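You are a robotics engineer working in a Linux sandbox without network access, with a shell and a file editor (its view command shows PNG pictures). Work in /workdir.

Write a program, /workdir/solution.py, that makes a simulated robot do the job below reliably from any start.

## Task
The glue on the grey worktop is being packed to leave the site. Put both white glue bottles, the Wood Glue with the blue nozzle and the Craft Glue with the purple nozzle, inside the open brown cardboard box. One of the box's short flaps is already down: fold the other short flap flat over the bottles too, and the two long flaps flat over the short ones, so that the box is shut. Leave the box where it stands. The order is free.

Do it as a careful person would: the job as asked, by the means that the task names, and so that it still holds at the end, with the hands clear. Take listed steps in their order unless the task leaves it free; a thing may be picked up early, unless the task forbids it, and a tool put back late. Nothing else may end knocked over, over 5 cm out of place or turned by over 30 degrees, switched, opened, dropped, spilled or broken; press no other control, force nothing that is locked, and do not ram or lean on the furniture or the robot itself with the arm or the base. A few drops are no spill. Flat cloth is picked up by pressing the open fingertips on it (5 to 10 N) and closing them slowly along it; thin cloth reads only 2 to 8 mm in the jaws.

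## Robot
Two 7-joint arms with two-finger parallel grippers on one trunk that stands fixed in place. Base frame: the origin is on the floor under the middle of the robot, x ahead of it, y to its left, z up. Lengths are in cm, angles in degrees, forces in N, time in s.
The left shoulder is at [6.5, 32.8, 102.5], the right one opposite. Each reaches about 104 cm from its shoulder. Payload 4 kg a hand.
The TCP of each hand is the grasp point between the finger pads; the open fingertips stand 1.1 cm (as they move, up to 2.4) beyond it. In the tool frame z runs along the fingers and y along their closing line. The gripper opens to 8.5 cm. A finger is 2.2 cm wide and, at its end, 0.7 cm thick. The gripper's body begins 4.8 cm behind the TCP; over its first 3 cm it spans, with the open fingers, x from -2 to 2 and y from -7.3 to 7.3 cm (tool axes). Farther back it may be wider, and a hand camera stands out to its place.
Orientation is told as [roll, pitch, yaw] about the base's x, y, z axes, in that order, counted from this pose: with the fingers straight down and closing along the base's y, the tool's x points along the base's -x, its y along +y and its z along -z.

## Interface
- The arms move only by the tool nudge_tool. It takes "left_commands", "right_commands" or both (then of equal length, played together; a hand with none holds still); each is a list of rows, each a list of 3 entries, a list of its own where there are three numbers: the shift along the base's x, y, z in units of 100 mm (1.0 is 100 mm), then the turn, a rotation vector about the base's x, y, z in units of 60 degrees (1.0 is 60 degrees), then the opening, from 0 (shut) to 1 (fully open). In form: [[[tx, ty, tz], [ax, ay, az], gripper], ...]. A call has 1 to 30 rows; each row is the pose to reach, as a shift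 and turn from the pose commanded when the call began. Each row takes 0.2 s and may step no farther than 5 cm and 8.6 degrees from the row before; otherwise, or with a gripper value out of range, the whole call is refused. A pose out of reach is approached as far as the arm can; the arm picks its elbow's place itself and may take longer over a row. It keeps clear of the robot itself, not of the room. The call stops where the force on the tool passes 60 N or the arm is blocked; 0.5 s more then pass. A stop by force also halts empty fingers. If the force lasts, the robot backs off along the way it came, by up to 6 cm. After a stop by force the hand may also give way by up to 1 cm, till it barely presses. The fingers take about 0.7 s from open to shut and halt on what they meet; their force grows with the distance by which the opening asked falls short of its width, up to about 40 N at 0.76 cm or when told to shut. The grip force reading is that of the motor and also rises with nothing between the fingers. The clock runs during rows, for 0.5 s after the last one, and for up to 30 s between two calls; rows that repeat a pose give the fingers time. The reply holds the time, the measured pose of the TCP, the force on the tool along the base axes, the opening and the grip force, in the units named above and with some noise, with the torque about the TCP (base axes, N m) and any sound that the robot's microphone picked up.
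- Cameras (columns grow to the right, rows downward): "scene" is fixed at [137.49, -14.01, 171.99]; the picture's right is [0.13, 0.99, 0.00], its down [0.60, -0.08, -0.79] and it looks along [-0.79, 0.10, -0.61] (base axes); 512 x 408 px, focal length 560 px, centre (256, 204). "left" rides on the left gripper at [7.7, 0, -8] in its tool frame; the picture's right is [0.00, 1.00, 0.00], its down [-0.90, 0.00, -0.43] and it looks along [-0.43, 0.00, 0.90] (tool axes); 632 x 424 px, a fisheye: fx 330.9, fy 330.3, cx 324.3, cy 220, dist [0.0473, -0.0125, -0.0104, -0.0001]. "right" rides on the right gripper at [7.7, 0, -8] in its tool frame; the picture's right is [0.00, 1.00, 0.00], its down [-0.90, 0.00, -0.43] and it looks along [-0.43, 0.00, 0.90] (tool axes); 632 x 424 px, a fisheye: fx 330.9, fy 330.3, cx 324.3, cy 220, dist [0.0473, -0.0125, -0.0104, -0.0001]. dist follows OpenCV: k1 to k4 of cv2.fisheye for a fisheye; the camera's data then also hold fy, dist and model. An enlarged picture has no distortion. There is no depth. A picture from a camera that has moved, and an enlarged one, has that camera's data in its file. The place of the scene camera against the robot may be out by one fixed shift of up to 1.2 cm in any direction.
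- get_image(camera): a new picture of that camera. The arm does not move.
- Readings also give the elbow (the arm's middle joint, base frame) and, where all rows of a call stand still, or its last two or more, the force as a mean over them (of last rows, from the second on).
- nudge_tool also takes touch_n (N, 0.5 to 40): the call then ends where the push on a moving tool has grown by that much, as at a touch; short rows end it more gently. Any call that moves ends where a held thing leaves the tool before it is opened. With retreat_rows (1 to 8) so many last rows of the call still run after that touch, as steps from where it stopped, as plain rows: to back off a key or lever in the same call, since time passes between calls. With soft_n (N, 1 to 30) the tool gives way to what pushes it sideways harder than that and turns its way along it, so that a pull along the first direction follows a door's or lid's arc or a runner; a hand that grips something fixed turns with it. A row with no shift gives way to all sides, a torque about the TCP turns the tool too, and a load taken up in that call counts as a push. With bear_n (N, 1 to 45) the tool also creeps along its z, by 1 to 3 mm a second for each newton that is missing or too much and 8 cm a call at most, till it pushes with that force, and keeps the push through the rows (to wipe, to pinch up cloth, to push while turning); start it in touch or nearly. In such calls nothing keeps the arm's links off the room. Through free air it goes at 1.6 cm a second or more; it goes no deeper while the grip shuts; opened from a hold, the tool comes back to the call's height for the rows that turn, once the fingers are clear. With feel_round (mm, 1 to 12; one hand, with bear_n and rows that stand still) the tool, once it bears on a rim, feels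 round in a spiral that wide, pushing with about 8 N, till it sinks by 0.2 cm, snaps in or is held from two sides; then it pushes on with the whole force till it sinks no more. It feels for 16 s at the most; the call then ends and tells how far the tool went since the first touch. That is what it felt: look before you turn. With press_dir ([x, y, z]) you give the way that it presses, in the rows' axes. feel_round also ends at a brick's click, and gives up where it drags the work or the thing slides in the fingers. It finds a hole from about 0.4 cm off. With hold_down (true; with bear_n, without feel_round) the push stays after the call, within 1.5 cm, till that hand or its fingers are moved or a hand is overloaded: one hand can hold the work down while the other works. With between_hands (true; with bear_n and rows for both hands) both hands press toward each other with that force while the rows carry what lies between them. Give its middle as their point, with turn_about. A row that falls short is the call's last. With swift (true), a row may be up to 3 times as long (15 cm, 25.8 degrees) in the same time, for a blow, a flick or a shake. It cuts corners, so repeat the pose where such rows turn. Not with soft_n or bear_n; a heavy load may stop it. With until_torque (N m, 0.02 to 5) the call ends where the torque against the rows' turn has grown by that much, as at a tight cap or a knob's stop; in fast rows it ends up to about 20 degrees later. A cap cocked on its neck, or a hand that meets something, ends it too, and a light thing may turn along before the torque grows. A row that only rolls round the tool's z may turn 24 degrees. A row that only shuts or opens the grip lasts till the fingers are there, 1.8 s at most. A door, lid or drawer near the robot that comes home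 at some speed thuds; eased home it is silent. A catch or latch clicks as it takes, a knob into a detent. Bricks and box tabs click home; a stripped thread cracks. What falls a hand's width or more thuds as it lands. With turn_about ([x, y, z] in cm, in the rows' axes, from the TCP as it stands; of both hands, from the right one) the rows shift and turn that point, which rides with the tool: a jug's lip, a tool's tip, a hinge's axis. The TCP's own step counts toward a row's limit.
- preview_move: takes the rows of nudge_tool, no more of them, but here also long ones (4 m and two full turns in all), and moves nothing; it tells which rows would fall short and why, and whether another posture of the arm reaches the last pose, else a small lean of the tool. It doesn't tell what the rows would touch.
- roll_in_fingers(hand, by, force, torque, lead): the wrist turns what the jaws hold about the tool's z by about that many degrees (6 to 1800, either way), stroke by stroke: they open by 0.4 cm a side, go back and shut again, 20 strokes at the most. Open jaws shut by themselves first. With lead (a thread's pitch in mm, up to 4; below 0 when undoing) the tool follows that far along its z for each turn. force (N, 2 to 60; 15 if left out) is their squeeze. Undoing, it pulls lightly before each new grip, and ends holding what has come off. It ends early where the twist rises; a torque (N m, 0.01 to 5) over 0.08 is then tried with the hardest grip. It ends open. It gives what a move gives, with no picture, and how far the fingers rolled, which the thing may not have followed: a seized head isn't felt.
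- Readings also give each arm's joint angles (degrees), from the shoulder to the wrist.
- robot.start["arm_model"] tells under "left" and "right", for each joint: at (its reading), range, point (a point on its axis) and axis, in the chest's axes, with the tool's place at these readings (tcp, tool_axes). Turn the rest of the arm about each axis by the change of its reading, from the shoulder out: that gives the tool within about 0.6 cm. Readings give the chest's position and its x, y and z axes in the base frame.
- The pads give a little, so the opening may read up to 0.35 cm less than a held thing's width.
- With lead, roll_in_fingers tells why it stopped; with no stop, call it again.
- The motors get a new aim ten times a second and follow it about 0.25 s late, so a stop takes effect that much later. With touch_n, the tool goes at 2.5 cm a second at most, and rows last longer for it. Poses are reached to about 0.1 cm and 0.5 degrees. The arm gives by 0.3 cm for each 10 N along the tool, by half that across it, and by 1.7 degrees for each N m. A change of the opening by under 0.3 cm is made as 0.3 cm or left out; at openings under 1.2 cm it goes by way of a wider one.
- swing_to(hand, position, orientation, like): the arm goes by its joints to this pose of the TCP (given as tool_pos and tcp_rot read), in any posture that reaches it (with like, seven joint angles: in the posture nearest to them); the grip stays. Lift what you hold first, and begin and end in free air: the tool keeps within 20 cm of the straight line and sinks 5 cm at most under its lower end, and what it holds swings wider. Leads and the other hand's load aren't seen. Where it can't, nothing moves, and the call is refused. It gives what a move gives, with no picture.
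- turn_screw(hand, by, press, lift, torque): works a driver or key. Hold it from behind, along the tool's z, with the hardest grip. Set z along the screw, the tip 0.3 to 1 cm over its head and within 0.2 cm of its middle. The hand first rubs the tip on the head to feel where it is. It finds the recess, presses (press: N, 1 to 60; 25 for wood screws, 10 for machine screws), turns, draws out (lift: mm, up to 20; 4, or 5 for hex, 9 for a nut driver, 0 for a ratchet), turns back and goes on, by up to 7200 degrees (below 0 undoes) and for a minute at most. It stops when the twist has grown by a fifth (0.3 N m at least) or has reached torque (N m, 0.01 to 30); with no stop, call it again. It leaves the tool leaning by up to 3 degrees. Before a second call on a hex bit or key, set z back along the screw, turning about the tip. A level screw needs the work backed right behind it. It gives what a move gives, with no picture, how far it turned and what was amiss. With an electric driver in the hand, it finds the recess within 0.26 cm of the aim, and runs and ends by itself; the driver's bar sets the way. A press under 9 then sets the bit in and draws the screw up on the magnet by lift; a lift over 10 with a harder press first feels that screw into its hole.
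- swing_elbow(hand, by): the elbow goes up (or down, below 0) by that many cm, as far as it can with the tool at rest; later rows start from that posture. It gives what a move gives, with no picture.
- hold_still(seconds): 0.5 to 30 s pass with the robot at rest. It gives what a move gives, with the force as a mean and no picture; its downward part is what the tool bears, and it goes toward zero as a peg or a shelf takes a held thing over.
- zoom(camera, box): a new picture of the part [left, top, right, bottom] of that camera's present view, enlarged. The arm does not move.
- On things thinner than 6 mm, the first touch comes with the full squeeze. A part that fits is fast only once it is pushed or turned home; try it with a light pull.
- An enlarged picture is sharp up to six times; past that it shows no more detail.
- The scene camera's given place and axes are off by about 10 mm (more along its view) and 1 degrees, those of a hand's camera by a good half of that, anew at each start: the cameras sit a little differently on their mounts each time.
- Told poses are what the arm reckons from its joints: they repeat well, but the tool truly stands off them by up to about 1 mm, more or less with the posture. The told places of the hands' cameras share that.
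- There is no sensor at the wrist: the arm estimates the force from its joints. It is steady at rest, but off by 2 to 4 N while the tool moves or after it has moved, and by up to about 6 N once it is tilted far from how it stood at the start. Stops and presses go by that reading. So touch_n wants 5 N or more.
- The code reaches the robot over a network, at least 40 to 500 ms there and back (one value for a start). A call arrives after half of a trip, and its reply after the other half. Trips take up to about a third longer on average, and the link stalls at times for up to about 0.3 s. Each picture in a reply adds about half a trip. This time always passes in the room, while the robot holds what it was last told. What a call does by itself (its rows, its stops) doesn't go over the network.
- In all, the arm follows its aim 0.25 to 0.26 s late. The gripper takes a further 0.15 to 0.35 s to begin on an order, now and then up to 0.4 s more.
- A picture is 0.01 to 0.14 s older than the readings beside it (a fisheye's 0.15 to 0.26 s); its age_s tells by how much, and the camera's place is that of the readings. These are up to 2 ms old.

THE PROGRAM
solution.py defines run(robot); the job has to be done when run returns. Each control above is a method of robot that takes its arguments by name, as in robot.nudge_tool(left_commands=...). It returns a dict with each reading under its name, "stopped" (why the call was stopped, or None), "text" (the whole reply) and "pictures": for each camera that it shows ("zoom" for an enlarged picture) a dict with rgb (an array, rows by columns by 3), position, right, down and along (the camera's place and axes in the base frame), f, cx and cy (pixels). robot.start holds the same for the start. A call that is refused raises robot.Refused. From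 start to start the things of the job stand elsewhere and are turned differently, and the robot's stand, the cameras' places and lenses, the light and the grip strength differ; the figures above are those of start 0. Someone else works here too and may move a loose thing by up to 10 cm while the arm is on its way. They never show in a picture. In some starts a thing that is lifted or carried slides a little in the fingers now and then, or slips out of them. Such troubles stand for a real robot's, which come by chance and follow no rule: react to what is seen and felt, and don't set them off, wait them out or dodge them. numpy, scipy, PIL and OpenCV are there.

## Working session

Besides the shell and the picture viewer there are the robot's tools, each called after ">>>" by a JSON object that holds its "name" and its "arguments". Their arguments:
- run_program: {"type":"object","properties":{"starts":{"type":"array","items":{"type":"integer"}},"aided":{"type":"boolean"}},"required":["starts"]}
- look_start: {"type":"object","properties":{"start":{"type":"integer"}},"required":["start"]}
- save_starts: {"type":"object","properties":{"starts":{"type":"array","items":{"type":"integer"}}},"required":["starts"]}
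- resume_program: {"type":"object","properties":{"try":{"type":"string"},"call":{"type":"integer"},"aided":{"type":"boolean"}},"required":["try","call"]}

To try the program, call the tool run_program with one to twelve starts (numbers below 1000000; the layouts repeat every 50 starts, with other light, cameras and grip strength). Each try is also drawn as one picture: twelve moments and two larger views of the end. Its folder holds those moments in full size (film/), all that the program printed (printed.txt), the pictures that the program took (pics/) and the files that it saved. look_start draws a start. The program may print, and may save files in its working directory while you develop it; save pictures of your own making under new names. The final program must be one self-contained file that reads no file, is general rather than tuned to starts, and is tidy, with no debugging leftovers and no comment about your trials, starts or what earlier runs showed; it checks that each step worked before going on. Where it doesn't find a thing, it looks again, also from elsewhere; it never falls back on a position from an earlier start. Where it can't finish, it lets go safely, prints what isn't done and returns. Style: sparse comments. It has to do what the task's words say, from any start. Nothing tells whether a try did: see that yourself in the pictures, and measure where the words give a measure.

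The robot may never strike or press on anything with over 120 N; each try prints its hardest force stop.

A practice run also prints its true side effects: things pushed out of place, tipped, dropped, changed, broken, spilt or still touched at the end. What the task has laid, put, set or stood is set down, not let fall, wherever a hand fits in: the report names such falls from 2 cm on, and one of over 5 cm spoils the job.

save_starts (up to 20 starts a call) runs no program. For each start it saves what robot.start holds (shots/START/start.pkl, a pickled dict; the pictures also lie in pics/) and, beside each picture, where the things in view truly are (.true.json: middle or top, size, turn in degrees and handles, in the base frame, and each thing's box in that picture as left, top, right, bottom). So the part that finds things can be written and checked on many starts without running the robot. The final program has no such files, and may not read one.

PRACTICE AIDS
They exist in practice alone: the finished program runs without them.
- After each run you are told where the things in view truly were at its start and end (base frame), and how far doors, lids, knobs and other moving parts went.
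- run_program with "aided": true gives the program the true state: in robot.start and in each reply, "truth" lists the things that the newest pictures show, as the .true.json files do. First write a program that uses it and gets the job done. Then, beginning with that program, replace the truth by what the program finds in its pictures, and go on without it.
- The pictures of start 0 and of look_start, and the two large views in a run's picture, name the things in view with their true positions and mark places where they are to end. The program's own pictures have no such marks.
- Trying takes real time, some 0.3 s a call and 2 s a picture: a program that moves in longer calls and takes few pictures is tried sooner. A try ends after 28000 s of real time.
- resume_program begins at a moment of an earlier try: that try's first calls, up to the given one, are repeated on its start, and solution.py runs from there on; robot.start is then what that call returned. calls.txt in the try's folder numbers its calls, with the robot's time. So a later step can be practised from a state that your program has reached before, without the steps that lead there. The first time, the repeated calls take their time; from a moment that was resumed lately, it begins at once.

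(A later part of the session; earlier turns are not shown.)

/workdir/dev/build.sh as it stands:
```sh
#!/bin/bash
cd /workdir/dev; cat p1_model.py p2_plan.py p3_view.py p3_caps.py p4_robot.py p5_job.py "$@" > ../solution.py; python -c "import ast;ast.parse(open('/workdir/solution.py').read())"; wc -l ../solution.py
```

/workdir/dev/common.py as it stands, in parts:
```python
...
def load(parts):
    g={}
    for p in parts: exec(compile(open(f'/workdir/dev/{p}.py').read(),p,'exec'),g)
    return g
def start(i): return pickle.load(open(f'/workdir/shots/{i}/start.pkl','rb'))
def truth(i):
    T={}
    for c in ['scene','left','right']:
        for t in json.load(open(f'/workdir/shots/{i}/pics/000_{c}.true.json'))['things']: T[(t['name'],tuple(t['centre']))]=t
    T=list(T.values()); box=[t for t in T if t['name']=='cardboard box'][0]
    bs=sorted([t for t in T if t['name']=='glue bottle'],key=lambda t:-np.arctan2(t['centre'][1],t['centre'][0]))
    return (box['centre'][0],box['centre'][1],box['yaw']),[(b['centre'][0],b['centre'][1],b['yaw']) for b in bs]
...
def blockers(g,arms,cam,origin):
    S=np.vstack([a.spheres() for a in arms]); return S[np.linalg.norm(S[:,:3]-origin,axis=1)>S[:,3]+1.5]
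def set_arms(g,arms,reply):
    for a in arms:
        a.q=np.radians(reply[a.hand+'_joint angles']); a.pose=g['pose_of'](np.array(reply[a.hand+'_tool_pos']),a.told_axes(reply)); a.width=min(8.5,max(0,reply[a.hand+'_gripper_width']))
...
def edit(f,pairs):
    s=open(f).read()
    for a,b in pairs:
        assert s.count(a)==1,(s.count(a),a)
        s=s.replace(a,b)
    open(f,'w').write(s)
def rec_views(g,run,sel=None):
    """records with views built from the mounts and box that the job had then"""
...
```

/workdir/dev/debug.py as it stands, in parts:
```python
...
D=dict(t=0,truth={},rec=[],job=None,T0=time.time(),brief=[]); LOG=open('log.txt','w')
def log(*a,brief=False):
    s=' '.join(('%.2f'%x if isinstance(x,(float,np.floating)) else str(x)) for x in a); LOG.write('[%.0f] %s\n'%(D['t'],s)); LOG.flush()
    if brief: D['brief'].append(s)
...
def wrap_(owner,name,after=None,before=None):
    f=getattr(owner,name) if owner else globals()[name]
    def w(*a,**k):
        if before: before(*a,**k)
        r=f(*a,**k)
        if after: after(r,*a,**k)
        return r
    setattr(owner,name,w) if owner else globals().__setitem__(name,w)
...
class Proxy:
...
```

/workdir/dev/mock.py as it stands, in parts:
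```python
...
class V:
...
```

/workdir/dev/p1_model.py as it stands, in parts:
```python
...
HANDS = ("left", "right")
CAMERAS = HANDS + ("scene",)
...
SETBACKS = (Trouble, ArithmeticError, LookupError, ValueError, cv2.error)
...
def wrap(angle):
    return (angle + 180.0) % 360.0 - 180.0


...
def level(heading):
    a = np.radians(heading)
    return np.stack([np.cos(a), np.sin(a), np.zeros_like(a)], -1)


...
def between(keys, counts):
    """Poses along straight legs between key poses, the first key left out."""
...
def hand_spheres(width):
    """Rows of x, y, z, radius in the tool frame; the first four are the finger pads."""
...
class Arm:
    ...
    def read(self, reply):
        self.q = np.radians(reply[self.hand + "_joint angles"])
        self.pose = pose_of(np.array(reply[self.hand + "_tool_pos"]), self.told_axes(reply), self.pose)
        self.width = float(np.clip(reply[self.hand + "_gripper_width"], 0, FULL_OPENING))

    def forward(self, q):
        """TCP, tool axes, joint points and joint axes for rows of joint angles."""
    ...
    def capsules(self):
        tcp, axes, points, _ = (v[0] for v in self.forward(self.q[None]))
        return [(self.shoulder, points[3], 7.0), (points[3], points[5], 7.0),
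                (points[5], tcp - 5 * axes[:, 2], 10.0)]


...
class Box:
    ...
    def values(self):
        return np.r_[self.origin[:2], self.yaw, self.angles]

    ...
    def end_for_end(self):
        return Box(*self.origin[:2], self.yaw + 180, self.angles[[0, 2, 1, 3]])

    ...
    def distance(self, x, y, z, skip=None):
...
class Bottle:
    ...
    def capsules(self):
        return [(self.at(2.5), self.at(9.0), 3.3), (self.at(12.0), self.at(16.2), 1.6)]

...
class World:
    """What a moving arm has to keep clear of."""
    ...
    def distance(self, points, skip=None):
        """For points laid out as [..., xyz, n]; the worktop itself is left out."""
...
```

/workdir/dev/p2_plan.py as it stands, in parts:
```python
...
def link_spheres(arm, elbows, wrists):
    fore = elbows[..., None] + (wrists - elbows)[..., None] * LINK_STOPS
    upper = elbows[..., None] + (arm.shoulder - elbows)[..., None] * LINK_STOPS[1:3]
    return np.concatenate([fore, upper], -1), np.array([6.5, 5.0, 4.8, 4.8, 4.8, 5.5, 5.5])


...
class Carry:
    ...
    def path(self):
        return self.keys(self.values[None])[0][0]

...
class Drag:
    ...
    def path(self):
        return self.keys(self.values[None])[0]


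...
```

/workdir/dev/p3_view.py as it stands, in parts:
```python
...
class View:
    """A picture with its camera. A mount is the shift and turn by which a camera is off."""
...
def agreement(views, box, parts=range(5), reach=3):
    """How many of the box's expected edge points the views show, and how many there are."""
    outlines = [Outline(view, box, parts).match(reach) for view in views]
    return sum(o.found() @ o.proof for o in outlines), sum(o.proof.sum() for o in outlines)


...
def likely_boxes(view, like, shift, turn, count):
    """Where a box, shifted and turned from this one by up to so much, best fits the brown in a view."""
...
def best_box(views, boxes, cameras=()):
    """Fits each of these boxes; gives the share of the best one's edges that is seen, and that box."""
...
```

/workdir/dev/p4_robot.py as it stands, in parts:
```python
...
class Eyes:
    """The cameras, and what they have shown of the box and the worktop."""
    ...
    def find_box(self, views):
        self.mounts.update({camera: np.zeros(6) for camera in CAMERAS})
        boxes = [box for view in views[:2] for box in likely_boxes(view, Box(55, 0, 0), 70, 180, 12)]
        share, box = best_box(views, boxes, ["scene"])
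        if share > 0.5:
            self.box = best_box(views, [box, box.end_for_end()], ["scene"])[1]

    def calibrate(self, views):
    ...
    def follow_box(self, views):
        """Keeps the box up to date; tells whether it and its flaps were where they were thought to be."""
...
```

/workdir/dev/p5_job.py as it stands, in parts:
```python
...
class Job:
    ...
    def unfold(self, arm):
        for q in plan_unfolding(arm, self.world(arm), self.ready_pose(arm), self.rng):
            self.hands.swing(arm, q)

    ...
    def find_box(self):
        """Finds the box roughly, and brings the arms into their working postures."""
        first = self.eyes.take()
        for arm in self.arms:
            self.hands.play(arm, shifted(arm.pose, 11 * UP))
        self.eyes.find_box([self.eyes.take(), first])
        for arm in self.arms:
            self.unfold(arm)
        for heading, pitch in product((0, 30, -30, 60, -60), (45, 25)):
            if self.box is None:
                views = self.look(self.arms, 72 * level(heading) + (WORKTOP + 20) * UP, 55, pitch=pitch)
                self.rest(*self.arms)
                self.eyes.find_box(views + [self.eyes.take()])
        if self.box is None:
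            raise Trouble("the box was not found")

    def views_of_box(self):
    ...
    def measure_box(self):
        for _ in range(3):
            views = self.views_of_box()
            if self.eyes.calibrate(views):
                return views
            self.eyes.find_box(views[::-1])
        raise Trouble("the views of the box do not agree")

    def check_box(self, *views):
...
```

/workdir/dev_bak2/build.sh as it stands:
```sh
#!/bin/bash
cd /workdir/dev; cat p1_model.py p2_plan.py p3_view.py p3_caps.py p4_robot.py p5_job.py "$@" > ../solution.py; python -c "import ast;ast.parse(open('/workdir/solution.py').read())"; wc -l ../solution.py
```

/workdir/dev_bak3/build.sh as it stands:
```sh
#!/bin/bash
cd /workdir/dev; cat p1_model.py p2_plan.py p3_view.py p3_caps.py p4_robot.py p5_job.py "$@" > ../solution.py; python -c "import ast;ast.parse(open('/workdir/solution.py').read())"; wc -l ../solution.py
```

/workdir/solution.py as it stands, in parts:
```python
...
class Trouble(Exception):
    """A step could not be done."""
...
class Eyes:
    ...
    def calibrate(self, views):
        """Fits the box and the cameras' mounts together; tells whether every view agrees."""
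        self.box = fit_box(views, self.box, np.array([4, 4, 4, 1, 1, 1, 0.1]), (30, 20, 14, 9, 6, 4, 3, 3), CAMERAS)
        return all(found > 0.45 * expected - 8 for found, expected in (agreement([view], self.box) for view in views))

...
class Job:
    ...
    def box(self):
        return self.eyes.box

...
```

```bash
cd /workdir/dev; cat > t_hand.py <<'EOF'
from common import *
g=load(['p1_model','p2_plan','p3_view','p3_caps','p4_robot']); globals().update(g)
runs=sorted(os.path.basename(os.path.dirname(f)) for f in glob.glob('/workdir/runs/01[6-9]*/rec.pkl'))[int(sys.argv[1])::2]
for run in runs[:12]:
    i=int(run.split('start')[1])%50; b,_=truth(i); R=rec_views(g,run,range(1,9)); out=[]
    for ks in ([2],[4],[5],[7],[2,8],[5,8]):
        E=Eyes(None); V=[R[k]['view'] for k in ks]
        for v in V: v.mounts=E.mounts
        t=time.time(); E.find_box(V); box=E.box
        if box is None: out.append('%s:none'%ks); continue
        e=np.hypot(*(box.origin[:2]-b[:2])); y=abs(wrap(box.yaw-b[2])); f,x=agreement(V,box)
        out.append('%.2f'%(f/(x+20))+('' if e<4 and y<5 else '(BAD %s %.0f %.0f)'%(ks,e,y)))
    print(run,' '.join(out),'%.1fs'%(time.time()-t),flush=True)
EOF
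(python t_hand.py 0 > /tmp/a.txt &); python t_hand.py 1; sleep 20; cat /tmp/a.txt; cat t_moved.py | cut -c1-240
```

```text
016_start103 0.82 0.82 0.78 0.85 0.89 0.88 3.7s
016_start109 0.72 [4]:none 0.77 0.65 0.87 0.89 4.0s
016_start116 0.49 0.83 [5]:none [7]:none 0.79 0.69 4.0s
016_start131 0.65 0.53 0.83 0.85 0.82 0.91 3.8s
017_start122 0.63 0.75 0.59 [7]:none 0.78 0.77 4.8s
017_start132 0.81 0.70 0.74 0.83 0.88 0.85 4.8s
017_start137 0.66 0.85 0.84 0.84 0.74 0.82 4.2s
017_start142 0.88 0.86 0.86 0.81 0.92 0.91 3.6s
017_start145 0.86 0.82 [5]:none 0.55 0.91 0.70 3.8s
017_start181 0.67 0.65 0.77 0.83 0.77 0.83 3.3s
018_start107 0.75 0.82 0.49 [7]:none 0.86 0.76 4.4s
018_start110 0.83 0.82 0.87 0.52 0.88 0.91 3.9s
016_start101 0.82 0.73 [5]:none [7]:none 0.88 0.70 3.9s
016_start105 0.49 0.56 0.76 0.70 0.72 0.81 4.4s
016_start113 0.76 0.71 0.82 0.65 0.87 0.91 4.4s
016_start120 0.49 [4]:none 0.82 0.67 0.74 0.90 4.1s
017_start117 0.48 0.51 0.59 0.62 0.73 0.75 4.5s
017_start125 0.64 0.78 0.84 0.71 0.80 0.91 4.2s
017_start135 0.67 0.56 [5]:none 0.82 0.76 0.64 3.9s
017_start140 [2]:none [4]:none [5]:none [7]:none 0.73 0.72 3.7s
017_start143 0.49 [4]:none 0.76 0.87 0.72 0.85 3.4s
017_start146 0.73 0.69 [5]:none [7]:none 0.83 0.70 3.4s
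018_start104 0.76 0.84 [5]:none [7]:none 0.86 0.70 3.5s
018_start108 0.73 0.59 0.61 0.67 0.84 0.79 3.7s
from common import *
import re
E=[]
for d in sorted(glob.glob('/workdir/runs/01[6-9]_*')+glob.glob('/workdir/runs/02*_*')):
    if not os.path.exists(d+'/rec.pkl'): continue
    run=os.path.basename(d); i=int(run.split('start')[1])%50; b,bs=truth(i); R=pickle.load(open(d+'/rec.pkl','rb')); L=open(d+'/log.txt').read()
    t0=float(re.search(r'\[(\d+)\]  grip',L).group(1)); out=set()
    for r in R:
        if r['reply']['time_s']>t0-1: break
        for t in r['truth']:
            if t['name']=='glue bottle':
                m=min(np.hypot(t['centre'][0]-x[0],t['centre'][1]-x[1]) for x in bs)
                if m>.5: out.add('bottle %.1f'%m)
            if t['name']=='cardboard box' and np.hypot(t['centre'][0]-b[0],t['centre'][1]-b[1])>.5: out.add('box')
    lines=L.split('\n')
    for k,l in enumerate(lines):
        if ' grip 2' in l and 'sight' in lines[k-1]:
            m=re.search(r'err\[([^\]]*)\]',lines[k-1])
            if m: E.append([float(x) for x in m.group(1).split()])
    if out: print(run,out)
E=np.array(E); print(len(E),'grasp err xy pct',np.percentile(np.hypot(E[:,0],E[:,1]),[50,90,100]).round(2).tolist(),'z',np.percentile(E[:,2],[0,10,50,90,100]).round(2).tolist())
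```

```bash
cd /workdir/dev; cat > t_shift.py <<'EOF'
from common import *
g={}
for p in ['p1_model','p2_plan','p3_view','p3_caps','p4_robot']: exec(compile(open(f'/workdir/{sys.argv[1]}/{p}.py').read(),p,'exec'),g)
globals().update(g); rng=np.random.default_rng(0); ok=n=0; bad=[]
runs=sorted(os.path.basename(os.path.dirname(f)) for f in glob.glob('/workdir/runs/01[6-8]*/rec.pkl'))
for run in runs:
    R=rec_views(g,run,[8,9,10,11,12,13]); r=[x for x in R.values() if x['cam']=='scene'][-1]; box=r['Box']
    for _ in range(3):
        E=Eyes(None); E.mounts=r['view'].mounts; d=level(rng.uniform(0,360))*rng.uniform(3,10)
        E.box=Box(*(box.origin+d)[:2],box.yaw+rng.uniform(-15,15),box.angles); E.follow_box([r['view']])
        e=np.abs(E.box.values()-box.values()); n+=1
        if e[:2].max()<1 and e[2]<2.5: ok+=1
        else: bad.append((run,e[:3].round(1).tolist()))
print(sys.argv[1],ok,n,bad)
EOF
cat > t_blind.py <<'EOF'
import mock
from mock import *
for i in map(int,sys.argv[1:]):
    r=R(i,0,0); job=Job(r); E=job.eyes; E.take=lambda arm=None: V(arm); calls=[]; E.find_box=lambda v: calls.append(len(v)); gaps=[]
    W=World(r.box,[c for b in r.B.values() for c in b.capsules()])
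    def check(a,qs):
        tcp,ax,pts,_=a.forward(qs); S=hand_spheres(8.5); hand=ax@S[:,:3].T+tcp[...,None]; L,rad=link_spheres(a,pts[:,3],pts[:,5])
        gaps.append(min((W.distance(hand)-S[:,3]).min(),(W.distance(L)-rad).min()))
    sw,nu=r.swing_to,r.nudge_tool
    def swing(hand,position,orientation,like):
        a=r.arms[hand]; check(a,between(np.array([a.q,np.radians(like)]),[15])); return sw(hand,position,orientation,like)
    def nudge(**kw):
        k=[k for k in kw if k.endswith('commands')][0]; a=r.arms[k.split('_')[0]]; q0=a.q.copy(); x=nu(**kw); check(a,between(np.array([q0,a.q]),[8])); return x
    r.swing_to,r.nudge_tool=swing,nudge
    try: job.find_box()
    except Trouble as t: msg=str(t)
    print('%d:%.1f'%(i,min(gaps)),'' if msg=='the box was not found' else msg,'' if calls==[2]*11 else calls,end=' ',flush=True)
print()
EOF
(python t_shift.py dev_bak3 > /tmp/a.txt &); python t_shift.py dev; sleep 3; cat /tmp/a.txt; (python t_blind.py $(seq 0 2 49) > /tmp/b.txt 2>&1 &); python t_blind.py $(seq 1 2 49); sleep 10; cat /tmp/b.txt
```

```text
dev 96 96 []
dev_bak3 96 96 []
1:15.8   3:10.2   5:11.7   7:11.0   9:14.5   11:13.2   13:13.0   15:12.8   17:0.7   19:10.0   21:11.9   23:11.3   25:0.5   27:13.2   29:5.6   31:12.5   33:8.2   35:7.5   37:8.5   39:9.3   41:9.1   43:4.2   45:14.6   47:11.6   49:12.7   
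0:8.7   2:15.4   4:10.4   6:15.6   8:11.1   10:14.8   12:10.2   14:13.0   16:4.1   18:10.1   20:13.8   22:10.1   24:6.4   26:8.7   28:10.6   30:13.7   32:2.3   34:12.2   36:4.9   38:6.2   40:8.7   42:2.4   44:13.0   46:13.8   48:10.8   
```

```bash
cd /workdir/dev; cat > blind.py <<'EOF'

_get=Proxy.get_image
def get_blind(s,camera):
    r=_get(s,camera)
    if camera=='scene' and D['job'].box is None:
        r=dict(r,pictures={camera:dict(r['pictures'][camera],rgb=np.full_like(r['pictures'][camera]['rgb'],120))})
    return r
Proxy.get_image=get_blind
wrap_(Job,'find_box',lambda r,s: log('found after',len(D['rec']),'pics',brief=True))
EOF
./build.sh debug.py blind.py
```

```text
2199 ../solution.py
```

>>> {"name": "run_program", "arguments": {"starts": [231,127,375,367], "aided": true}}

```text
start 231: the program ran to its end; ended at 109 s after 50 calls; force stops 0; side effects: none; picture: runs/024_start231/film.png
truly, at the start (base frame, cm): glue bottle middle [63.2, 26.6, 98.7], turned -75.0 degrees; cardboard box middle [83.0, 5.0, 101.3], turned 180.0 degrees; glue bottle middle [74.4, -21.6, 98.7], turned 148.0 degrees; cardboard box right flap middle [60.9, 5.0, 118.7], turned to 30.1 degrees (shut -90.0, open 60.0); cardboard box back flap middle [83.0, -13.5, 118.0], turned to 45.2 degrees (shut -90.0, open 60.0); cardboard box front flap middle [83.0, 23.5, 118.0], turned to 45.2 degrees (shut -90.0, open 60.0)
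truly, at the end (base frame, cm): glue bottle middle [63.2, 26.6, 98.7], turned -75.0 degrees; cardboard box middle [83.0, 5.0, 101.3], turned 180.0 degrees; glue bottle middle [74.4, -21.6, 98.7], turned 148.0 degrees; cardboard box right flap middle [60.9, 5.0, 118.7], turned to 30.1 degrees (shut -90.0, open 60.0); cardboard box back flap middle [83.0, -13.5, 118.0], turned to 45.2 degrees (shut -90.0, open 60.0); cardboard box front flap middle [83.0, 23.5, 118.0], turned to 45.2 degrees (shut -90.0, open 60.0)
truly, parts that move: cardboard box right flap turns from -90 (shut) to 60 (open) degrees: 30.1 at the start, 30.1 to 30.1 on the way, 30.1 at the end; cardboard box back flap turns from -90 (shut) to 60 (open) degrees: 45.2 at the start, 45.2 to 45.2 on the way, 45.2 at the end; cardboard box front flap turns from -90 (shut) to 60 (open) degrees: 45.2 at the start, 45.2 to 45.2 on the way, 45.2 at the end
Stopped: the box was not found.
Not done: nothing is packed.
109s/250s TROUBLE the box was not found call 50

start 127: the program ran to its end; ended at 121 s after 50 calls; force stops 0; side effects: none; picture: runs/024_start127/film.png
truly, at the start (base frame, cm): glue bottle middle [70.2, 28.3, 98.7], turned 51.0 degrees; cardboard box middle [72.7, -1.6, 101.3], turned 79.0 degrees; glue bottle middle [72.7, -50.6, 98.7], turned 136.0 degrees; cardboard box right flap middle [77.1, 20.1, 118.7], turned to 30.1 degrees (shut -90.0, open 60.0); cardboard box back flap middle [54.5, 2.1, 118.0], turned to 45.2 degrees (shut -90.0, open 60.0); cardboard box front flap middle [90.9, -5.3, 118.0], turned to 45.2 degrees (shut -90.0, open 60.0); cardboard box left flap middle [70.3, -13.2, 112.7], turned to -90.0 degrees (shut -90.0, open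 60.0)
truly, at the end (base frame, cm): glue bottle middle [70.2, 28.3, 98.7], turned 51.0 degrees; cardboard box middle [72.7, -1.6, 101.3], turned 79.0 degrees; glue bottle middle [72.7, -50.6, 98.7], turned 136.0 degrees; cardboard box right flap middle [77.1, 20.1, 118.7], turned to 30.1 degrees (shut -90.0, open 60.0); cardboard box back flap middle [54.5, 2.1, 118.0], turned to 45.2 degrees (shut -90.0, open 60.0); cardboard box front flap middle [90.9, -5.3, 118.0], turned to 45.2 degrees (shut -90.0, open 60.0)
truly, parts that move: cardboard box right flap turns from -90 (shut) to 60 (open) degrees: 30.1 at the start, 30.1 to 30.1 on the way, 30.1 at the end; cardboard box back flap turns from -90 (shut) to 60 (open) degrees: 45.2 at the start, 45.2 to 45.2 on the way, 45.2 at the end; cardboard box front flap turns from -90 (shut) to 60 (open) degrees: 45.2 at the start, 45.2 to 45.2 on the way, 45.2 at the end; cardboard box left flap turns from -90 (shut) to 60 (open) degrees: -90 at the start, -90 to -90 on the way, -90 at the end
Stopped: the box was not found.
Not done: nothing is packed.
120s/267s TROUBLE the box was not found call 50

start 375: the program ran to its end; ended at 108 s after 50 calls; force stops 0; side effects: none; picture: runs/024_start375/film.png
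truly, at the start (base frame, cm): glue bottle middle [16.7, 71.7, 98.7], turned -43.0 degrees; cardboard box middle [48.3, 48.9, 101.3], turned 157.0 degrees; glue bottle middle [74.8, 6.8, 98.7], turned -150.0 degrees; cardboard box right flap middle [27.9, 57.4, 118.7], turned to 30.1 degrees (shut -90.0, open 60.0); cardboard box back flap middle [41.2, 31.8, 118.0], turned to 45.2 degrees (shut -90.0, open 60.0); cardboard box front flap middle [55.4, 66.0, 118.0], turned to 45.2 degrees (shut -90.0, open 60.0); piece of cornice with a glued bead middle [-1.4, 99.0, 91.7], turned -48.0 degrees
truly, at the end (base frame, cm): glue bottle middle [16.7, 71.7, 98.7], turned -43.0 degrees; cardboard box middle [48.3, 48.9, 101.3], turned 157.0 degrees; glue bottle middle [74.8, 6.8, 98.7], turned -150.0 degrees; cardboard box right flap middle [27.9, 57.4, 118.7], turned to 30.1 degrees (shut -90.0, open 60.0); cardboard box back flap middle [41.2, 31.8, 118.0], turned to 45.2 degrees (shut -90.0, open 60.0); cardboard box front flap middle [55.4, 66.0, 118.0], turned to 45.2 degrees (shut -90.0, open 60.0); cardboard box left flap middle [59.2, 44.3, 112.7], turned to -90.0 degrees (shut -90.0, open 60.0)
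truly, parts that move: cardboard box right flap turns from -90 (shut) to 60 (open) degrees: 30.1 at the start, 30.1 to 30.1 on the way, 30.1 at the end; cardboard box back flap turns from -90 (shut) to 60 (open) degrees: 45.2 at the start, 45.2 to 45.2 on the way, 45.2 at the end; cardboard box front flap turns from -90 (shut) to 60 (open) degrees: 45.2 at the start, 45.2 to 45.2 on the way, 45.2 at the end; cardboard box left flap turns from -90 (shut) to 60 (open) degrees: -90 at the start, -90 to -90 on the way, -90 at the end
Stopped: the box was not found.
Not done: nothing is packed.
108s/250s TROUBLE the box was not found call 50

start 367: the program ran to its end; ended at 108 s after 50 calls; force stops 0; side effects: none; picture: runs/024_start367/film.png
truly, at the start (base frame, cm): glue bottle middle [90.5, -21.5, 98.7], turned 22.0 degrees; cardboard box middle [60.0, -32.9, 101.3], turned 51.0 degrees; glue bottle middle [7.9, -74.7, 98.7], turned 158.0 degrees; cardboard box right flap middle [73.8, -15.6, 118.7], turned to 30.1 degrees (shut -90.0, open 60.0); cardboard box back flap middle [45.5, -21.3, 118.0], turned to 45.2 degrees (shut -90.0, open 60.0); cardboard box front flap middle [74.4, -44.5, 118.0], turned to 45.3 degrees (shut -90.0, open 60.0); cardboard box left flap middle [52.5, -42.1, 112.7], turned to -90.0 degrees (shut -90.0, open 60.0)
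truly, at the end (base frame, cm): glue bottle middle [90.5, -21.5, 98.7], turned 22.0 degrees; cardboard box middle [60.0, -32.9, 101.3], turned 51.0 degrees; glue bottle middle [7.9, -74.7, 98.7], turned 158.0 degrees; cardboard box right flap middle [73.8, -15.6, 118.7], turned to 30.1 degrees (shut -90.0, open 60.0); cardboard box back flap middle [45.5, -21.3, 118.0], turned to 45.2 degrees (shut -90.0, open 60.0); cardboard box front flap middle [74.4, -44.5, 118.0], turned to 45.3 degrees (shut -90.0, open 60.0); cardboard box left flap middle [52.5, -42.1, 112.7], turned to -90.0 degrees (shut -90.0, open 60.0)
truly, parts that move: cardboard box right flap turns from -90 (shut) to 60 (open) degrees: 30.1 at the start, 30.1 to 30.1 on the way, 30.1 at the end; cardboard box back flap turns from -90 (shut) to 60 (open) degrees: 45.2 at the start, 45.2 to 45.2 on the way, 45.2 at the end; cardboard box front flap turns from -90 (shut) to 60 (open) degrees: 45.3 at the start, 45.3 to 45.3 on the way, 45.3 at the end; cardboard box left flap turns from -90 (shut) to 60 (open) degrees: -90 at the start, -90 to -90 on the way, -90 at the end
Stopped: the box was not found.
Not done: nothing is packed.
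108s/245s TROUBLE the box was not found call 50
```

```bash
cd /workdir/dev; python - <<'EOF'
from common import edit
edit('p4_robot.py',[
("""        self.mounts.update({camera: np.zeros(6) for camera in CAMERAS})
        boxes = [box for view in views[:2] for box in likely_boxes(view, Box(55, 0, 0), 70, 180, 12)]
        share, box = best_box(views, boxes, ["scene"])
        if share > 0.5:
            self.box = best_box(views, [box, box.end_for_end()], ["scene"])[1]
""","""        for some in (views, views[:1]):
            self.mounts.update({camera: np.zeros(6) for camera in CAMERAS})
            boxes = [box for view in some[:2] for box in likely_boxes(view, Box(55, 0, 0), 70, 180, 12)]
            share, box = best_box(some, boxes, ["scene"])
            if share > 0.5:
                self.box = best_box(some, [box, box.end_for_end()], ["scene"])[1]
                return
"""),
])
EOF
cat > t_hand2.py <<'EOF'
from common import *
g=load(['p1_model','p2_plan','p3_view','p3_caps','p4_robot']); globals().update(g)
for run in sys.argv[1:]:
    i=int(run.split('start')[1])%50; b,_=truth(i); s=start(i); arms=[Arm(s,h) for h in HANDS]
    rec=pickle.load(open(f'/workdir/runs/{run}/rec.pkl','rb')); out=[]
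    files=[f for f in sorted(glob.glob(f'/workdir/runs/{run}/pics/*.png')) if not os.path.basename(f).startswith('000')]
    for r,f in zip(rec,files):
        assert r['cam'] in f
        if r['cam']=='scene': continue
        set_arms(g,arms,r['reply']); E=Eyes(None); v=View(dict(r['pic'],rgb=cv2.imread(f)[:,:,::-1].copy()),r['cam'],E.mounts,blockers(g,arms,0,r['pic']['position']))
        E.find_box([v]); box=E.box
        if box is None: out.append('none'); continue
        e=np.hypot(*(box.origin[:2]-b[:2])); y=abs(wrap(box.yaw-b[2])); a,x=agreement([v],box)
        out.append('%.2f'%(a/(x+20))+('' if e<4 and y<5 else '(BAD %.0f %.0f)'%(e,y)))
    print(run,' '.join(out),flush=True)
EOF
(python t_hand2.py 024_start231 024_start127 > /tmp/a.txt &); python t_hand2.py 024_start375 024_start367; sleep 5; cat /tmp/a.txt; ls ../runs | tail -12
```

```text
024_start375 none 0.83 0.79 0.80 none none 0.83 0.81 none none
024_start367 0.61 none 0.76 0.78 none 0.83 none none 0.81 0.82
024_start231 0.88 0.86 0.85 0.85 0.67 0.85 0.79(BAD 1 180) none none none
024_start127 0.89 none 0.86 0.81 0.75 0.62 0.78 none 0.82 0.81
020_start138
020_start139
020_start141
020_start147
020_start148
020_start149
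020_start231
020_start267
024_start127
024_start231
024_start367
024_start375
```

```bash
cd /workdir/dev; ./build.sh debug.py blind.py
```

```text
2201 ../solution.py
```

>>> {"name": "run_program", "arguments": {"starts": [231,127,375], "aided": true}}

```text
start 231: the program ran to its end; ended at 330 s after 142 calls; force stops 0; side effects: none; picture: runs/025_start231/film.png
truly, at the start (base frame, cm): glue bottle middle [63.2, 26.6, 98.7], turned -75.0 degrees; cardboard box middle [83.0, 5.0, 101.3], turned 180.0 degrees; glue bottle middle [74.4, -21.6, 98.7], turned 148.0 degrees; cardboard box right flap middle [60.9, 5.0, 118.7], turned to 30.1 degrees (shut -90.0, open 60.0); cardboard box back flap middle [83.0, -13.5, 118.0], turned to 45.2 degrees (shut -90.0, open 60.0); cardboard box front flap middle [83.0, 23.5, 118.0], turned to 45.2 degrees (shut -90.0, open 60.0)
truly, at the end (base frame, cm): cardboard box middle [83.0, 5.0, 101.3], turned 180.0 degrees; cardboard box right flap middle [71.2, 5.0, 112.7], turned to -90.0 degrees (shut -90.0, open 60.0); cardboard box back flap middle [83.0, -1.9, 113.2], turned to -90.0 degrees (shut -90.0, open 60.0); cardboard box front flap middle [83.0, 11.9, 113.2], turned to -90.0 degrees (shut -90.0, open 60.0)
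truly, parts that move: cardboard box right flap turns from -90 (shut) to 60 (open) degrees: 30.1 at the start, -90 to 30.1 on the way, -90 at the end; cardboard box back flap turns from -90 (shut) to 60 (open) degrees: 45.2 at the start, -90 to 45.4 on the way, -90 at the end; cardboard box front flap turns from -90 (shut) to 60 (open) degrees: 45.2 at the start, -90 to 45.6 on the way, -90 at the end; cardboard box left flap turns from -90 (shut) to 60 (open) degrees: -90 at the start, -90 to -90 on the way, -90 at the end; sealant gun trigger slides from 0 (shut) to 28 (open) mm: -0 at the start, -0 to -0 on the way, -0 at the end; moisture meter switch slides from 0 (shut) to 12 (open) mm: 0 at the start, 0 to 0 on the way, 0 at the end; sealant gun rod slides from 0 (shut) to 135 (open) mm: 0 at the start, 0 to 0 on the way, 0 at the end; cordless glue gun trigger slides from 0 (shut) to 16 (open) mm: -0 at the start, -0 to -0 on the way, -0 at the end
Both bottles are in the box and it is shut.
330s/940s found after 4 pics | Wl:7/0.79 | Cr:8/0.88 | f0r>-90:0.01 | f1r>-90:0.53 | f2l>-90:0.19

start 127: the program ran to its end; ended at 442 s after 192 calls; force stops 0; side effects: none; picture: runs/025_start127/film.png
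truly, at the start (base frame, cm): glue bottle middle [70.2, 28.3, 98.7], turned 51.0 degrees; cardboard box middle [72.7, -1.6, 101.3], turned 79.0 degrees; glue bottle middle [72.7, -50.6, 98.7], turned 136.0 degrees; cardboard box right flap middle [77.1, 20.1, 118.7], turned to 30.1 degrees (shut -90.0, open 60.0); cardboard box back flap middle [54.5, 2.1, 118.0], turned to 45.2 degrees (shut -90.0, open 60.0); cardboard box front flap middle [90.9, -5.3, 118.0], turned to 45.2 degrees (shut -90.0, open 60.0); cardboard box left flap middle [70.3, -13.2, 112.7], turned to -90.0 degrees (shut -90.0, open 60.0)
truly, at the end (base frame, cm): glue bottle middle [70.2, -2.4, 99.3], turned 21.0 degrees; cardboard box middle [72.7, -1.6, 101.3], turned 78.0 degrees; cardboard box right flap middle [75.1, 10.0, 112.7], turned to -90.0 degrees (shut -90.0, open 60.0); cardboard box back flap middle [65.9, -0.2, 113.2], turned to -90.0 degrees (shut -90.0, open 60.0); cardboard box front flap middle [79.5, -3.0, 113.2], turned to -90.0 degrees (shut -90.0, open 60.0)
truly, parts that move: cardboard box right flap turns from -90 (shut) to 60 (open) degrees: 30.1 at the start, -90 to 30.1 on the way, -90 at the end; cardboard box back flap turns from -90 (shut) to 60 (open) degrees: 45.2 at the start, -90 to 45.4 on the way, -90 at the end; cardboard box front flap turns from -90 (shut) to 60 (open) degrees: 45.2 at the start, -90 to 45.6 on the way, -90 at the end; cardboard box left flap turns from -90 (shut) to 60 (open) degrees: -90 at the start, -90 to -90 on the way, -90 at the end; sealant gun trigger slides from 0 (shut) to 28 (open) mm: -0 at the start, -0 to -0 on the way, -0 at the end; sealant gun rod slides from 0 (shut) to 135 (open) mm: 0 at the start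, 0 to 0 on the way, 0 at the end; cordless glue gun trigger slides from 0 (shut) to 16 (open) mm: -0 at the start, -0 to -0 on the way, -0 at the end; cordless glue gun switch slides from 0 (shut) to 12 (open) mm: 0 at the start, 0 to 0 on the way, 0 at the end
Both bottles are in the box and it is shut.
442s/1226s found after 4 pics | Wl:4/0.72 | STOP stopped in row 3 (left hand): the held thing left the tool; the commanded pose is now the measured one call 61 | TROUBLE the Wood Glue was gripped badly call 62 | GONE W [ 70.4  28.4 106.5] pic 25 | FALL W [29  9  3] | Wl:4/0.71 | STOP stopped in row 3 (left hand): the held thing left the tool; the commanded pose is now the measured one call 85 | TROUBLE the Wood Glue was gripped badly call 86 | GONE W [ 70.2  28.4 106.6] pic 35 | FALL W [29  9  3] | Wl:4/0.55 | Cr:2/0.29 | f0l>-90:0.18 | f1r>-90:0.02 | f2r>-90:0.67

start 375: the program ran to its end; ended at 347 s after 149 calls; force stops 0; side effects: none; picture: runs/025_start375/film.png
truly, at the start (base frame, cm): glue bottle middle [16.7, 71.7, 98.7], turned -43.0 degrees; cardboard box middle [48.3, 48.9, 101.3], turned 157.0 degrees; glue bottle middle [74.8, 6.8, 98.7], turned -150.0 degrees; cardboard box right flap middle [27.9, 57.4, 118.7], turned to 30.1 degrees (shut -90.0, open 60.0); cardboard box back flap middle [41.2, 31.8, 118.0], turned to 45.2 degrees (shut -90.0, open 60.0); cardboard box front flap middle [55.4, 66.0, 118.0], turned to 45.2 degrees (shut -90.0, open 60.0); piece of cornice with a glued bead middle [-1.4, 99.0, 91.7], turned -48.0 degrees
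truly, at the end (base frame, cm): cardboard box middle [48.3, 48.9, 101.3], turned 157.0 degrees; cardboard box right flap middle [37.4, 53.4, 112.7], turned to -90.0 degrees (shut -90.0, open 60.0); cardboard box back flap middle [45.6, 42.5, 113.2], turned to -90.0 degrees (shut -90.0, open 60.0); cardboard box front flap middle [50.9, 55.2, 113.2], turned to -90.0 degrees (shut -90.0, open 60.0)
truly, parts that move: cardboard box right flap turns from -90 (shut) to 60 (open) degrees: 30.1 at the start, -90 to 30.1 on the way, -90 at the end; cardboard box back flap turns from -90 (shut) to 60 (open) degrees: 45.2 at the start, -90 to 45.4 on the way, -90 at the end; cardboard box front flap turns from -90 (shut) to 60 (open) degrees: 45.2 at the start, -90 to 45.6 on the way, -90 at the end; cardboard box left flap turns from -90 (shut) to 60 (open) degrees: -90 at the start, -90 to -90 on the way, -90 at the end; sealant gun trigger slides from 0 (shut) to 28 (open) mm: -0 at the start, -0 to -0 on the way, -0 at the end; sealant gun rod slides from 0 (shut) to 135 (open) mm: 0 at the start, 0 to 0 on the way, 0 at the end; cordless glue gun trigger slides from 0 (shut) to 16 (open) mm: -0 at the start, -0 to -0 on the way, -0 at the end; cordless glue gun switch slides from 0 (shut) to 12 (open) mm: 0 at the start, 0 to 0 on the way, 0 at the end
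Both bottles are in the box and it is shut.
347s/995s found after 6 pics | Wl:3/0.38 | Cl:3/0.51 | f0l>-90:0.01 | f1l>-90:0.12 | f2l>-90:0.54
```

```bash
cd /workdir; grep -n "" runs/025_start127/log.txt | sed -n 8,60p | cut -c1-260; sed -n 55,68p runs/025_start127/calls.txt; ls runs/025_start127/pics | grep png | tr '\n' ' '
```

```text
8:[89]   sight C 2 pic 16 2.1[ 72.9 -50.8 104. ] err[ 0.2 -0.2  0.1] tilt0/0 yaw136.0/0
9:[89] located Craft Glue True [ 72.9 -50.8 104. ]
10:[89]   sight W 1 pic 17 0.3[ 70.6  28.4 104. ] err[0.4 0.1 0.1] tilt0/0 yaw51.0/0
11:[99]   sight W 2 pic 20 2.0[ 70.6  28.5 104. ] err[0.4 0.2 0.1] tilt0/0 yaw51.0/0
12:[99] located Wood Glue True [ 70.6  28.5 104. ]
13:[104] Wl:4/0.72
14:[104]  keys call 51 [[ 70  29 105 -40  40   0] [ 70  29 108 -40  40   0] [ 69  40 126 -19  42   0] [ 65  28 147 -17  58   0] [ 69   6 128 -38  41   0] [ 78  -1 108 -43  40   0] [ 78  -1 106 -43  40   0]]
15:[120]   sight W 1 pic 22 1.9[ 70.4  28.3 104. ] 0.2[105.4  15.1  92.5][-59 -81   0] err[0.2 0.  0.1] tilt0/0 yaw51.0/0
16:[124]   sight W 1 pic 23 1.9[ 70.4  28.3 104. ] err[0.2 0.  0. ] tilt0/0 yaw51.0/0
17:[126]   sight W 1 pic 24 1.9[ 70.4  28.3 104. ] err[ 0.2 -0.   0. ] tilt0/0 yaw51.0/0
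18:[129]  grip 2.92 call 60
19:[130] STOP stopped in row 3 (left hand): the held thing left the tool; the commanded pose is now the measured one call 61
20:[132] TROUBLE the Wood Glue was gripped badly call 62
21:[135]  lowered to 2.60 w 1.32
22:[139]   sight W 1 pic 25 1.9[ 70.2  28.4 104. ] err[ 0.2 -0.   0.1] tilt0/0 yaw49.0/0
23:[139] GONE W [ 70.4  28.4 106.5] pic 25
24:[139] FALL W [29  9  3]
25:[139] left W [ 70.4  28.4 104. ] packed False
26:[143]   sight W 1 pic 27 0.3[ 70.4  28.4 104. ] err[ 0.4 -0.   0.1] tilt0/0 yaw49.0/0
27:[148]   sight W 2 pic 30 2.1[ 70.4  28.5 104. ] err[0.4 0.1 0.1] tilt0/0 yaw49.0/0
28:[148] located Wood Glue True [ 70.4  28.5 104. ]
29:[153] Wl:4/0.71
30:[153]  keys call 76 [[ 70  29 105 -37  40   0] [ 70  29 108 -37  40   0] [ 69  40 124 -19  41   0] [ 65  29 146 -16  57   0] [ 68   6 130 -37  43   0] [ 78  -1 108 -42  40   0] [ 78  -1 106 -42  40   0]]
31:[167]   sight W 1 pic 32 1.9[ 70.2  28.4 104. ] err[0.2 0.  0. ] tilt0/0 yaw49.0/0
32:[170]   sight W 1 pic 33 1.8[ 70.2  28.4 104. ] err[ 0.2 -0.   0. ] tilt0/0 yaw49.0/0
33:[172]   sight W 1 pic 34 1.9[ 70.2  28.4 104. ] err[ 0.2 -0.   0. ] tilt0/0 yaw49.0/0
34:[175]  grip 2.92 call 84
35:[177] STOP stopped in row 3 (left hand): the held thing left the tool; the commanded pose is now the measured one call 85
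36:[179] TROUBLE the Wood Glue was gripped badly call 86
37:[181]  lowered to 2.58 w 1.43
38:[185]   sight W 1 pic 35 1.9[ 70.1  28.4 104. ] err[ 0.3  0.  -0.1] tilt0/0 yaw48.0/0
39:[185] GONE W [ 70.2  28.4 106.6] pic 35
40:[185] FALL W [29  9  3]
41:[185] left W [ 70.2  28.4 104. ] packed False
42:[189]   sight W 1 pic 37 0.3[ 70.2  28.5 104. ] err[ 0.4  0.1 -0. ] tilt0/0 yaw48.0/0
43:[195]   sight W 2 pic 40 2.0[ 70.2  28.6 104. ] err[ 0.4  0.2 -0. ] tilt0/0 yaw48.0/0
44:[195] located Wood Glue True [ 70.2  28.6 104. ]
45:[199] Wl:4/0.55
46:[199]  keys call 100 [[ 70  29 105 -43  38   0] [ 70  29 108 -43  38   0] [ 68  40 121 -24  37   0] [ 63  30 146 -20  56   0] [ 66   7 130 -50  43   0] [ 70  -2 108 -70  38   0] [ 70  -2 106 -70  38   0]]
47:[213]   sight W 1 pic 42 1.9[ 70.   28.5 104. ] err[ 0.2  0.1 -0.1] tilt0/0 yaw48.0/0
48:[216]   sight W 1 pic 43 1.9[ 70.   28.5 104. ] err[ 0.2  0.1 -0.1] tilt0/0 yaw48.0/0
49:[218]   sight W 1 pic 44 1.9[ 70.   28.4 104. ] err[ 0.2  0.  -0.1] tilt0/0 yaw48.0/0
50:[221]  grip 2.92 call 108
51:[263]  lowered to 0.04 w 2.92
52:[267]   sight W 1 pic 51 1.6[ 70.4  -2.4 104.7] err[ 0.2 -0.   0.1] tilt0/0 yaw21.0/0
53:[267] left W [ 70.4  -2.4 104.7] packed True
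54:[273] Cr:2/0.29
55:[273]  keys call 125 [[ 72 -51 105 -10  36   0] [ 72 -51 108 -10  36   0] [ 71 -41 120  -1  37   0] [ 66 -19 135  19  42   0] [ 65   2 130  38  43   0] [ 73   8 108  40  36   0] [ 73   8 106  40  36   0]]
56:[280]   sight C 1 pic 54 1.8[ 72.9 -50.8 104. ] err[ 0.2 -0.2  0. ] tilt0/0 yaw136.0/0
57:[283]   sight C 1 pic 55 1.8[ 72.9 -50.8 104. ] err[ 0.2 -0.2  0. ] tilt0/0 yaw136.0/0
58:[286]   sight C 1 pic 56 1.8[ 72.9 -50.9 104. ] err[ 0.2 -0.3  0. ] tilt0/0 yaw136.0/0
59:[289]  grip 2.92 call 134
60:[327]  lowered to 0.12 w 2.92
55 121.6 s get_image
56 123.8 s nudge_tool
57 124.1 s get_image
58 126.1 s nudge_tool
59 126.5 s get_image
60 128.6 s nudge_tool
61 130.3 s nudge_tool
62 132.1 s hold_still
63 133.3 s nudge_tool
64 134.9 s nudge_tool
65 137.0 s nudge_tool
66 138.8 s nudge_tool
67 139.1 s get_image
68 142.7 s nudge_tool
000_left.png 000_right.png 000_scene.png 001_scene.png 004_scene.png 015_left.png 018_scene.png 022_left.png 025_left.png 027_left.png 035_right.png 038_right.png 040_right.png 047_scene.png 048_scene.png 049_scene.png 051_right.png 053_right.png 054_scene.png 055_scene.png 058_left.png 061_left.png 062_scene.png 067_scene.png 068_left.png 070_left.png 072_left.png 082_left.png 084_scene.png 085_scene.png 087_left.png 089_left.png 090_scene.png 094_scene.png 095_left.png 097_left.png 099_left.png 108_left.png 111_scene.png 112_scene.png 114_left.png 116_left.png 117_scene.png 121_scene.png 122_left.png 124_left.png 126_left.png 129_left.png 130_scene.png 132_left.png 133_scene.png 135_left.png 136_scene.png 144_left.png 146_scene.png 149_scene.png 150_right.png 152_right.png 154_right.png 157_right.png 158_scene.png 160_right.png 161_scene.png 163_right.png 164_scene.png 171_right.png 173_scene.png 174_scene.png 177_left.png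 178_scene.png 184_left.png 185_scene.png 188_scene.png 191_right.png 192_scene.png 198_right.png 199_scene.png 201_scene.png 203_right.png 204_scene.png 210_right.png 211_scene.png 214_scene.png 
```

```bash
cd /workdir/dev; python - <<'EOF'
from common import edit
edit('p5_job.py',[
("""        for arm in self.arms:
            self.unfold(arm)
        for heading""","""        for arm in self.arms:
            with suppress(Trouble):
                self.unfold(arm)
        for heading"""),
("""            views = self.views_of_box()
            if self.eyes.calibrate(views):
                return views
            self.eyes.find_box(views[::-1])
        raise Trouble("the views of the box do not agree")
""","""            with suppress(*SETBACKS):
                views = self.views_of_box()
                if self.eyes.calibrate(views):
                    return views
                self.eyes.find_box(views[::-1])
        raise Trouble("the box could not be measured")
"""),
])
EOF
./build.sh; awk 'length>120{print FILENAME": "FNR}' ../solution.py; python -m pyflakes ../solution.py 2>&1 | head; (python mock.py 0 0 17 > /tmp/a.txt 2>&1 &); python mock.py 0.3 31 25; sleep 20; cat /tmp/a.txt; sed -n '/def find_box(self):/,/def check_box/p' ../solution.py; md5sum ../solution.py
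```

```text
2119 ../solution.py
python3.13: No module named pyflakes
31 ok 350s/69 Wl:6/0.76 Cr:4/0.68 SLIP(r56 a-178 gap16) Cr:upSTAGE3/0.38 SLIP(r57 a80 gap10) Cr:upSTAGE2/0.47 SLIP(r58 a16 gap9) Cr:upSTAGE3/0.70 Cr:3/0.51 f0 f1 f2
25 ok 817s/232 Wl:3/0.41 SLIP-stands Wl:4/0.45 SLIP(r47 a-75 gap10) Wl:DRAG0/0.02 Wl:upSTAGE4/0.73 SLIP(r43 a-161 gap16) Wl:upSTAGE1/0.11 SLIP(r38 a127 gap19) Wl:upSTAGE3/0.30 Wl:4/0.33 SLIP(r35 a71 gap22) Wl:upSTAGE3/0.35 SLIP(r33 a73 gap19) Wl:upSTAGE3/0.31 Wl:4/0.33 SLIP(r45 a-14 gap26) Wl:upSTAGE3/0.70 SLIP(r52 a-124 gap24) Wl:upSTAGE2/0.33 SLIP(r50 a137 gap25) Wl:upSTAGE3/0.44 Wl:3/0.36 SLIP(r39 a-135 gap8) Wl:upSTAGE2/0.57 Wl:4/0.41 SLIP(r49 a4 gap18) Wl:upSTAGE4/0.42 Cr:STAGE0/0.01 SLIP-stands Wl:4/0.33 Cl:3/0.34 f0 f1 f2
0 ok 216s/26 Wl:2/0.40 Cr:3/0.38 f0 f2 f1
17 ok 317s/63 Wl:STAGE4/0.77 Wl:STAGE7/0.69 Wr:2/0.15 Cr:3/0.25 f0 f1 f2
    def find_box(self):
        """Finds the box roughly, and brings the arms into their working postures."""
        first = self.eyes.take()
        for arm in self.arms:
            self.hands.play(arm, shifted(arm.pose, 11 * UP))
        self.eyes.find_box([self.eyes.take(), first])
        for arm in self.arms:
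            with suppress(Trouble):
                self.unfold(arm)
        for heading, pitch in product((0, 30, -30, 60, -60), (45, 25)):
            if self.box is None:
                views = self.look(self.arms, 72 * level(heading) + (WORKTOP + 20) * UP, 55, pitch=pitch)
                self.rest(*self.arms)
                self.eyes.find_box(views + [self.eyes.take()])
        if self.box is None:
            raise Trouble("the box was not found")

    def views_of_box(self):
        views = []
        for arm in self.arms:
            for distance, pitch, aside, roll in ((56, 42, -25, 0), (50, 28, 0, 35), (52, 45, 15, -35)):
                views += self.look([arm], self.box.place(0.0, 0.0, 20.0), distance, pitch=pitch,
                                   aside=arm.side * aside, roll=arm.side * roll)
        self.rest(*self.arms)
        return views + [self.eyes.take()]

    def measure_box(self):
        for _ in range(3):
            with suppress(*SETBACKS):
                views = self.views_of_box()
                if self.eyes.calibrate(views):
                    return views
                self.eyes.find_box(views[::-1])
        raise Trouble("the box could not be measured")

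    def check_box(self, *views):
c0a71e9c2c816917e11718ffa17616ca  ../solution.py
```

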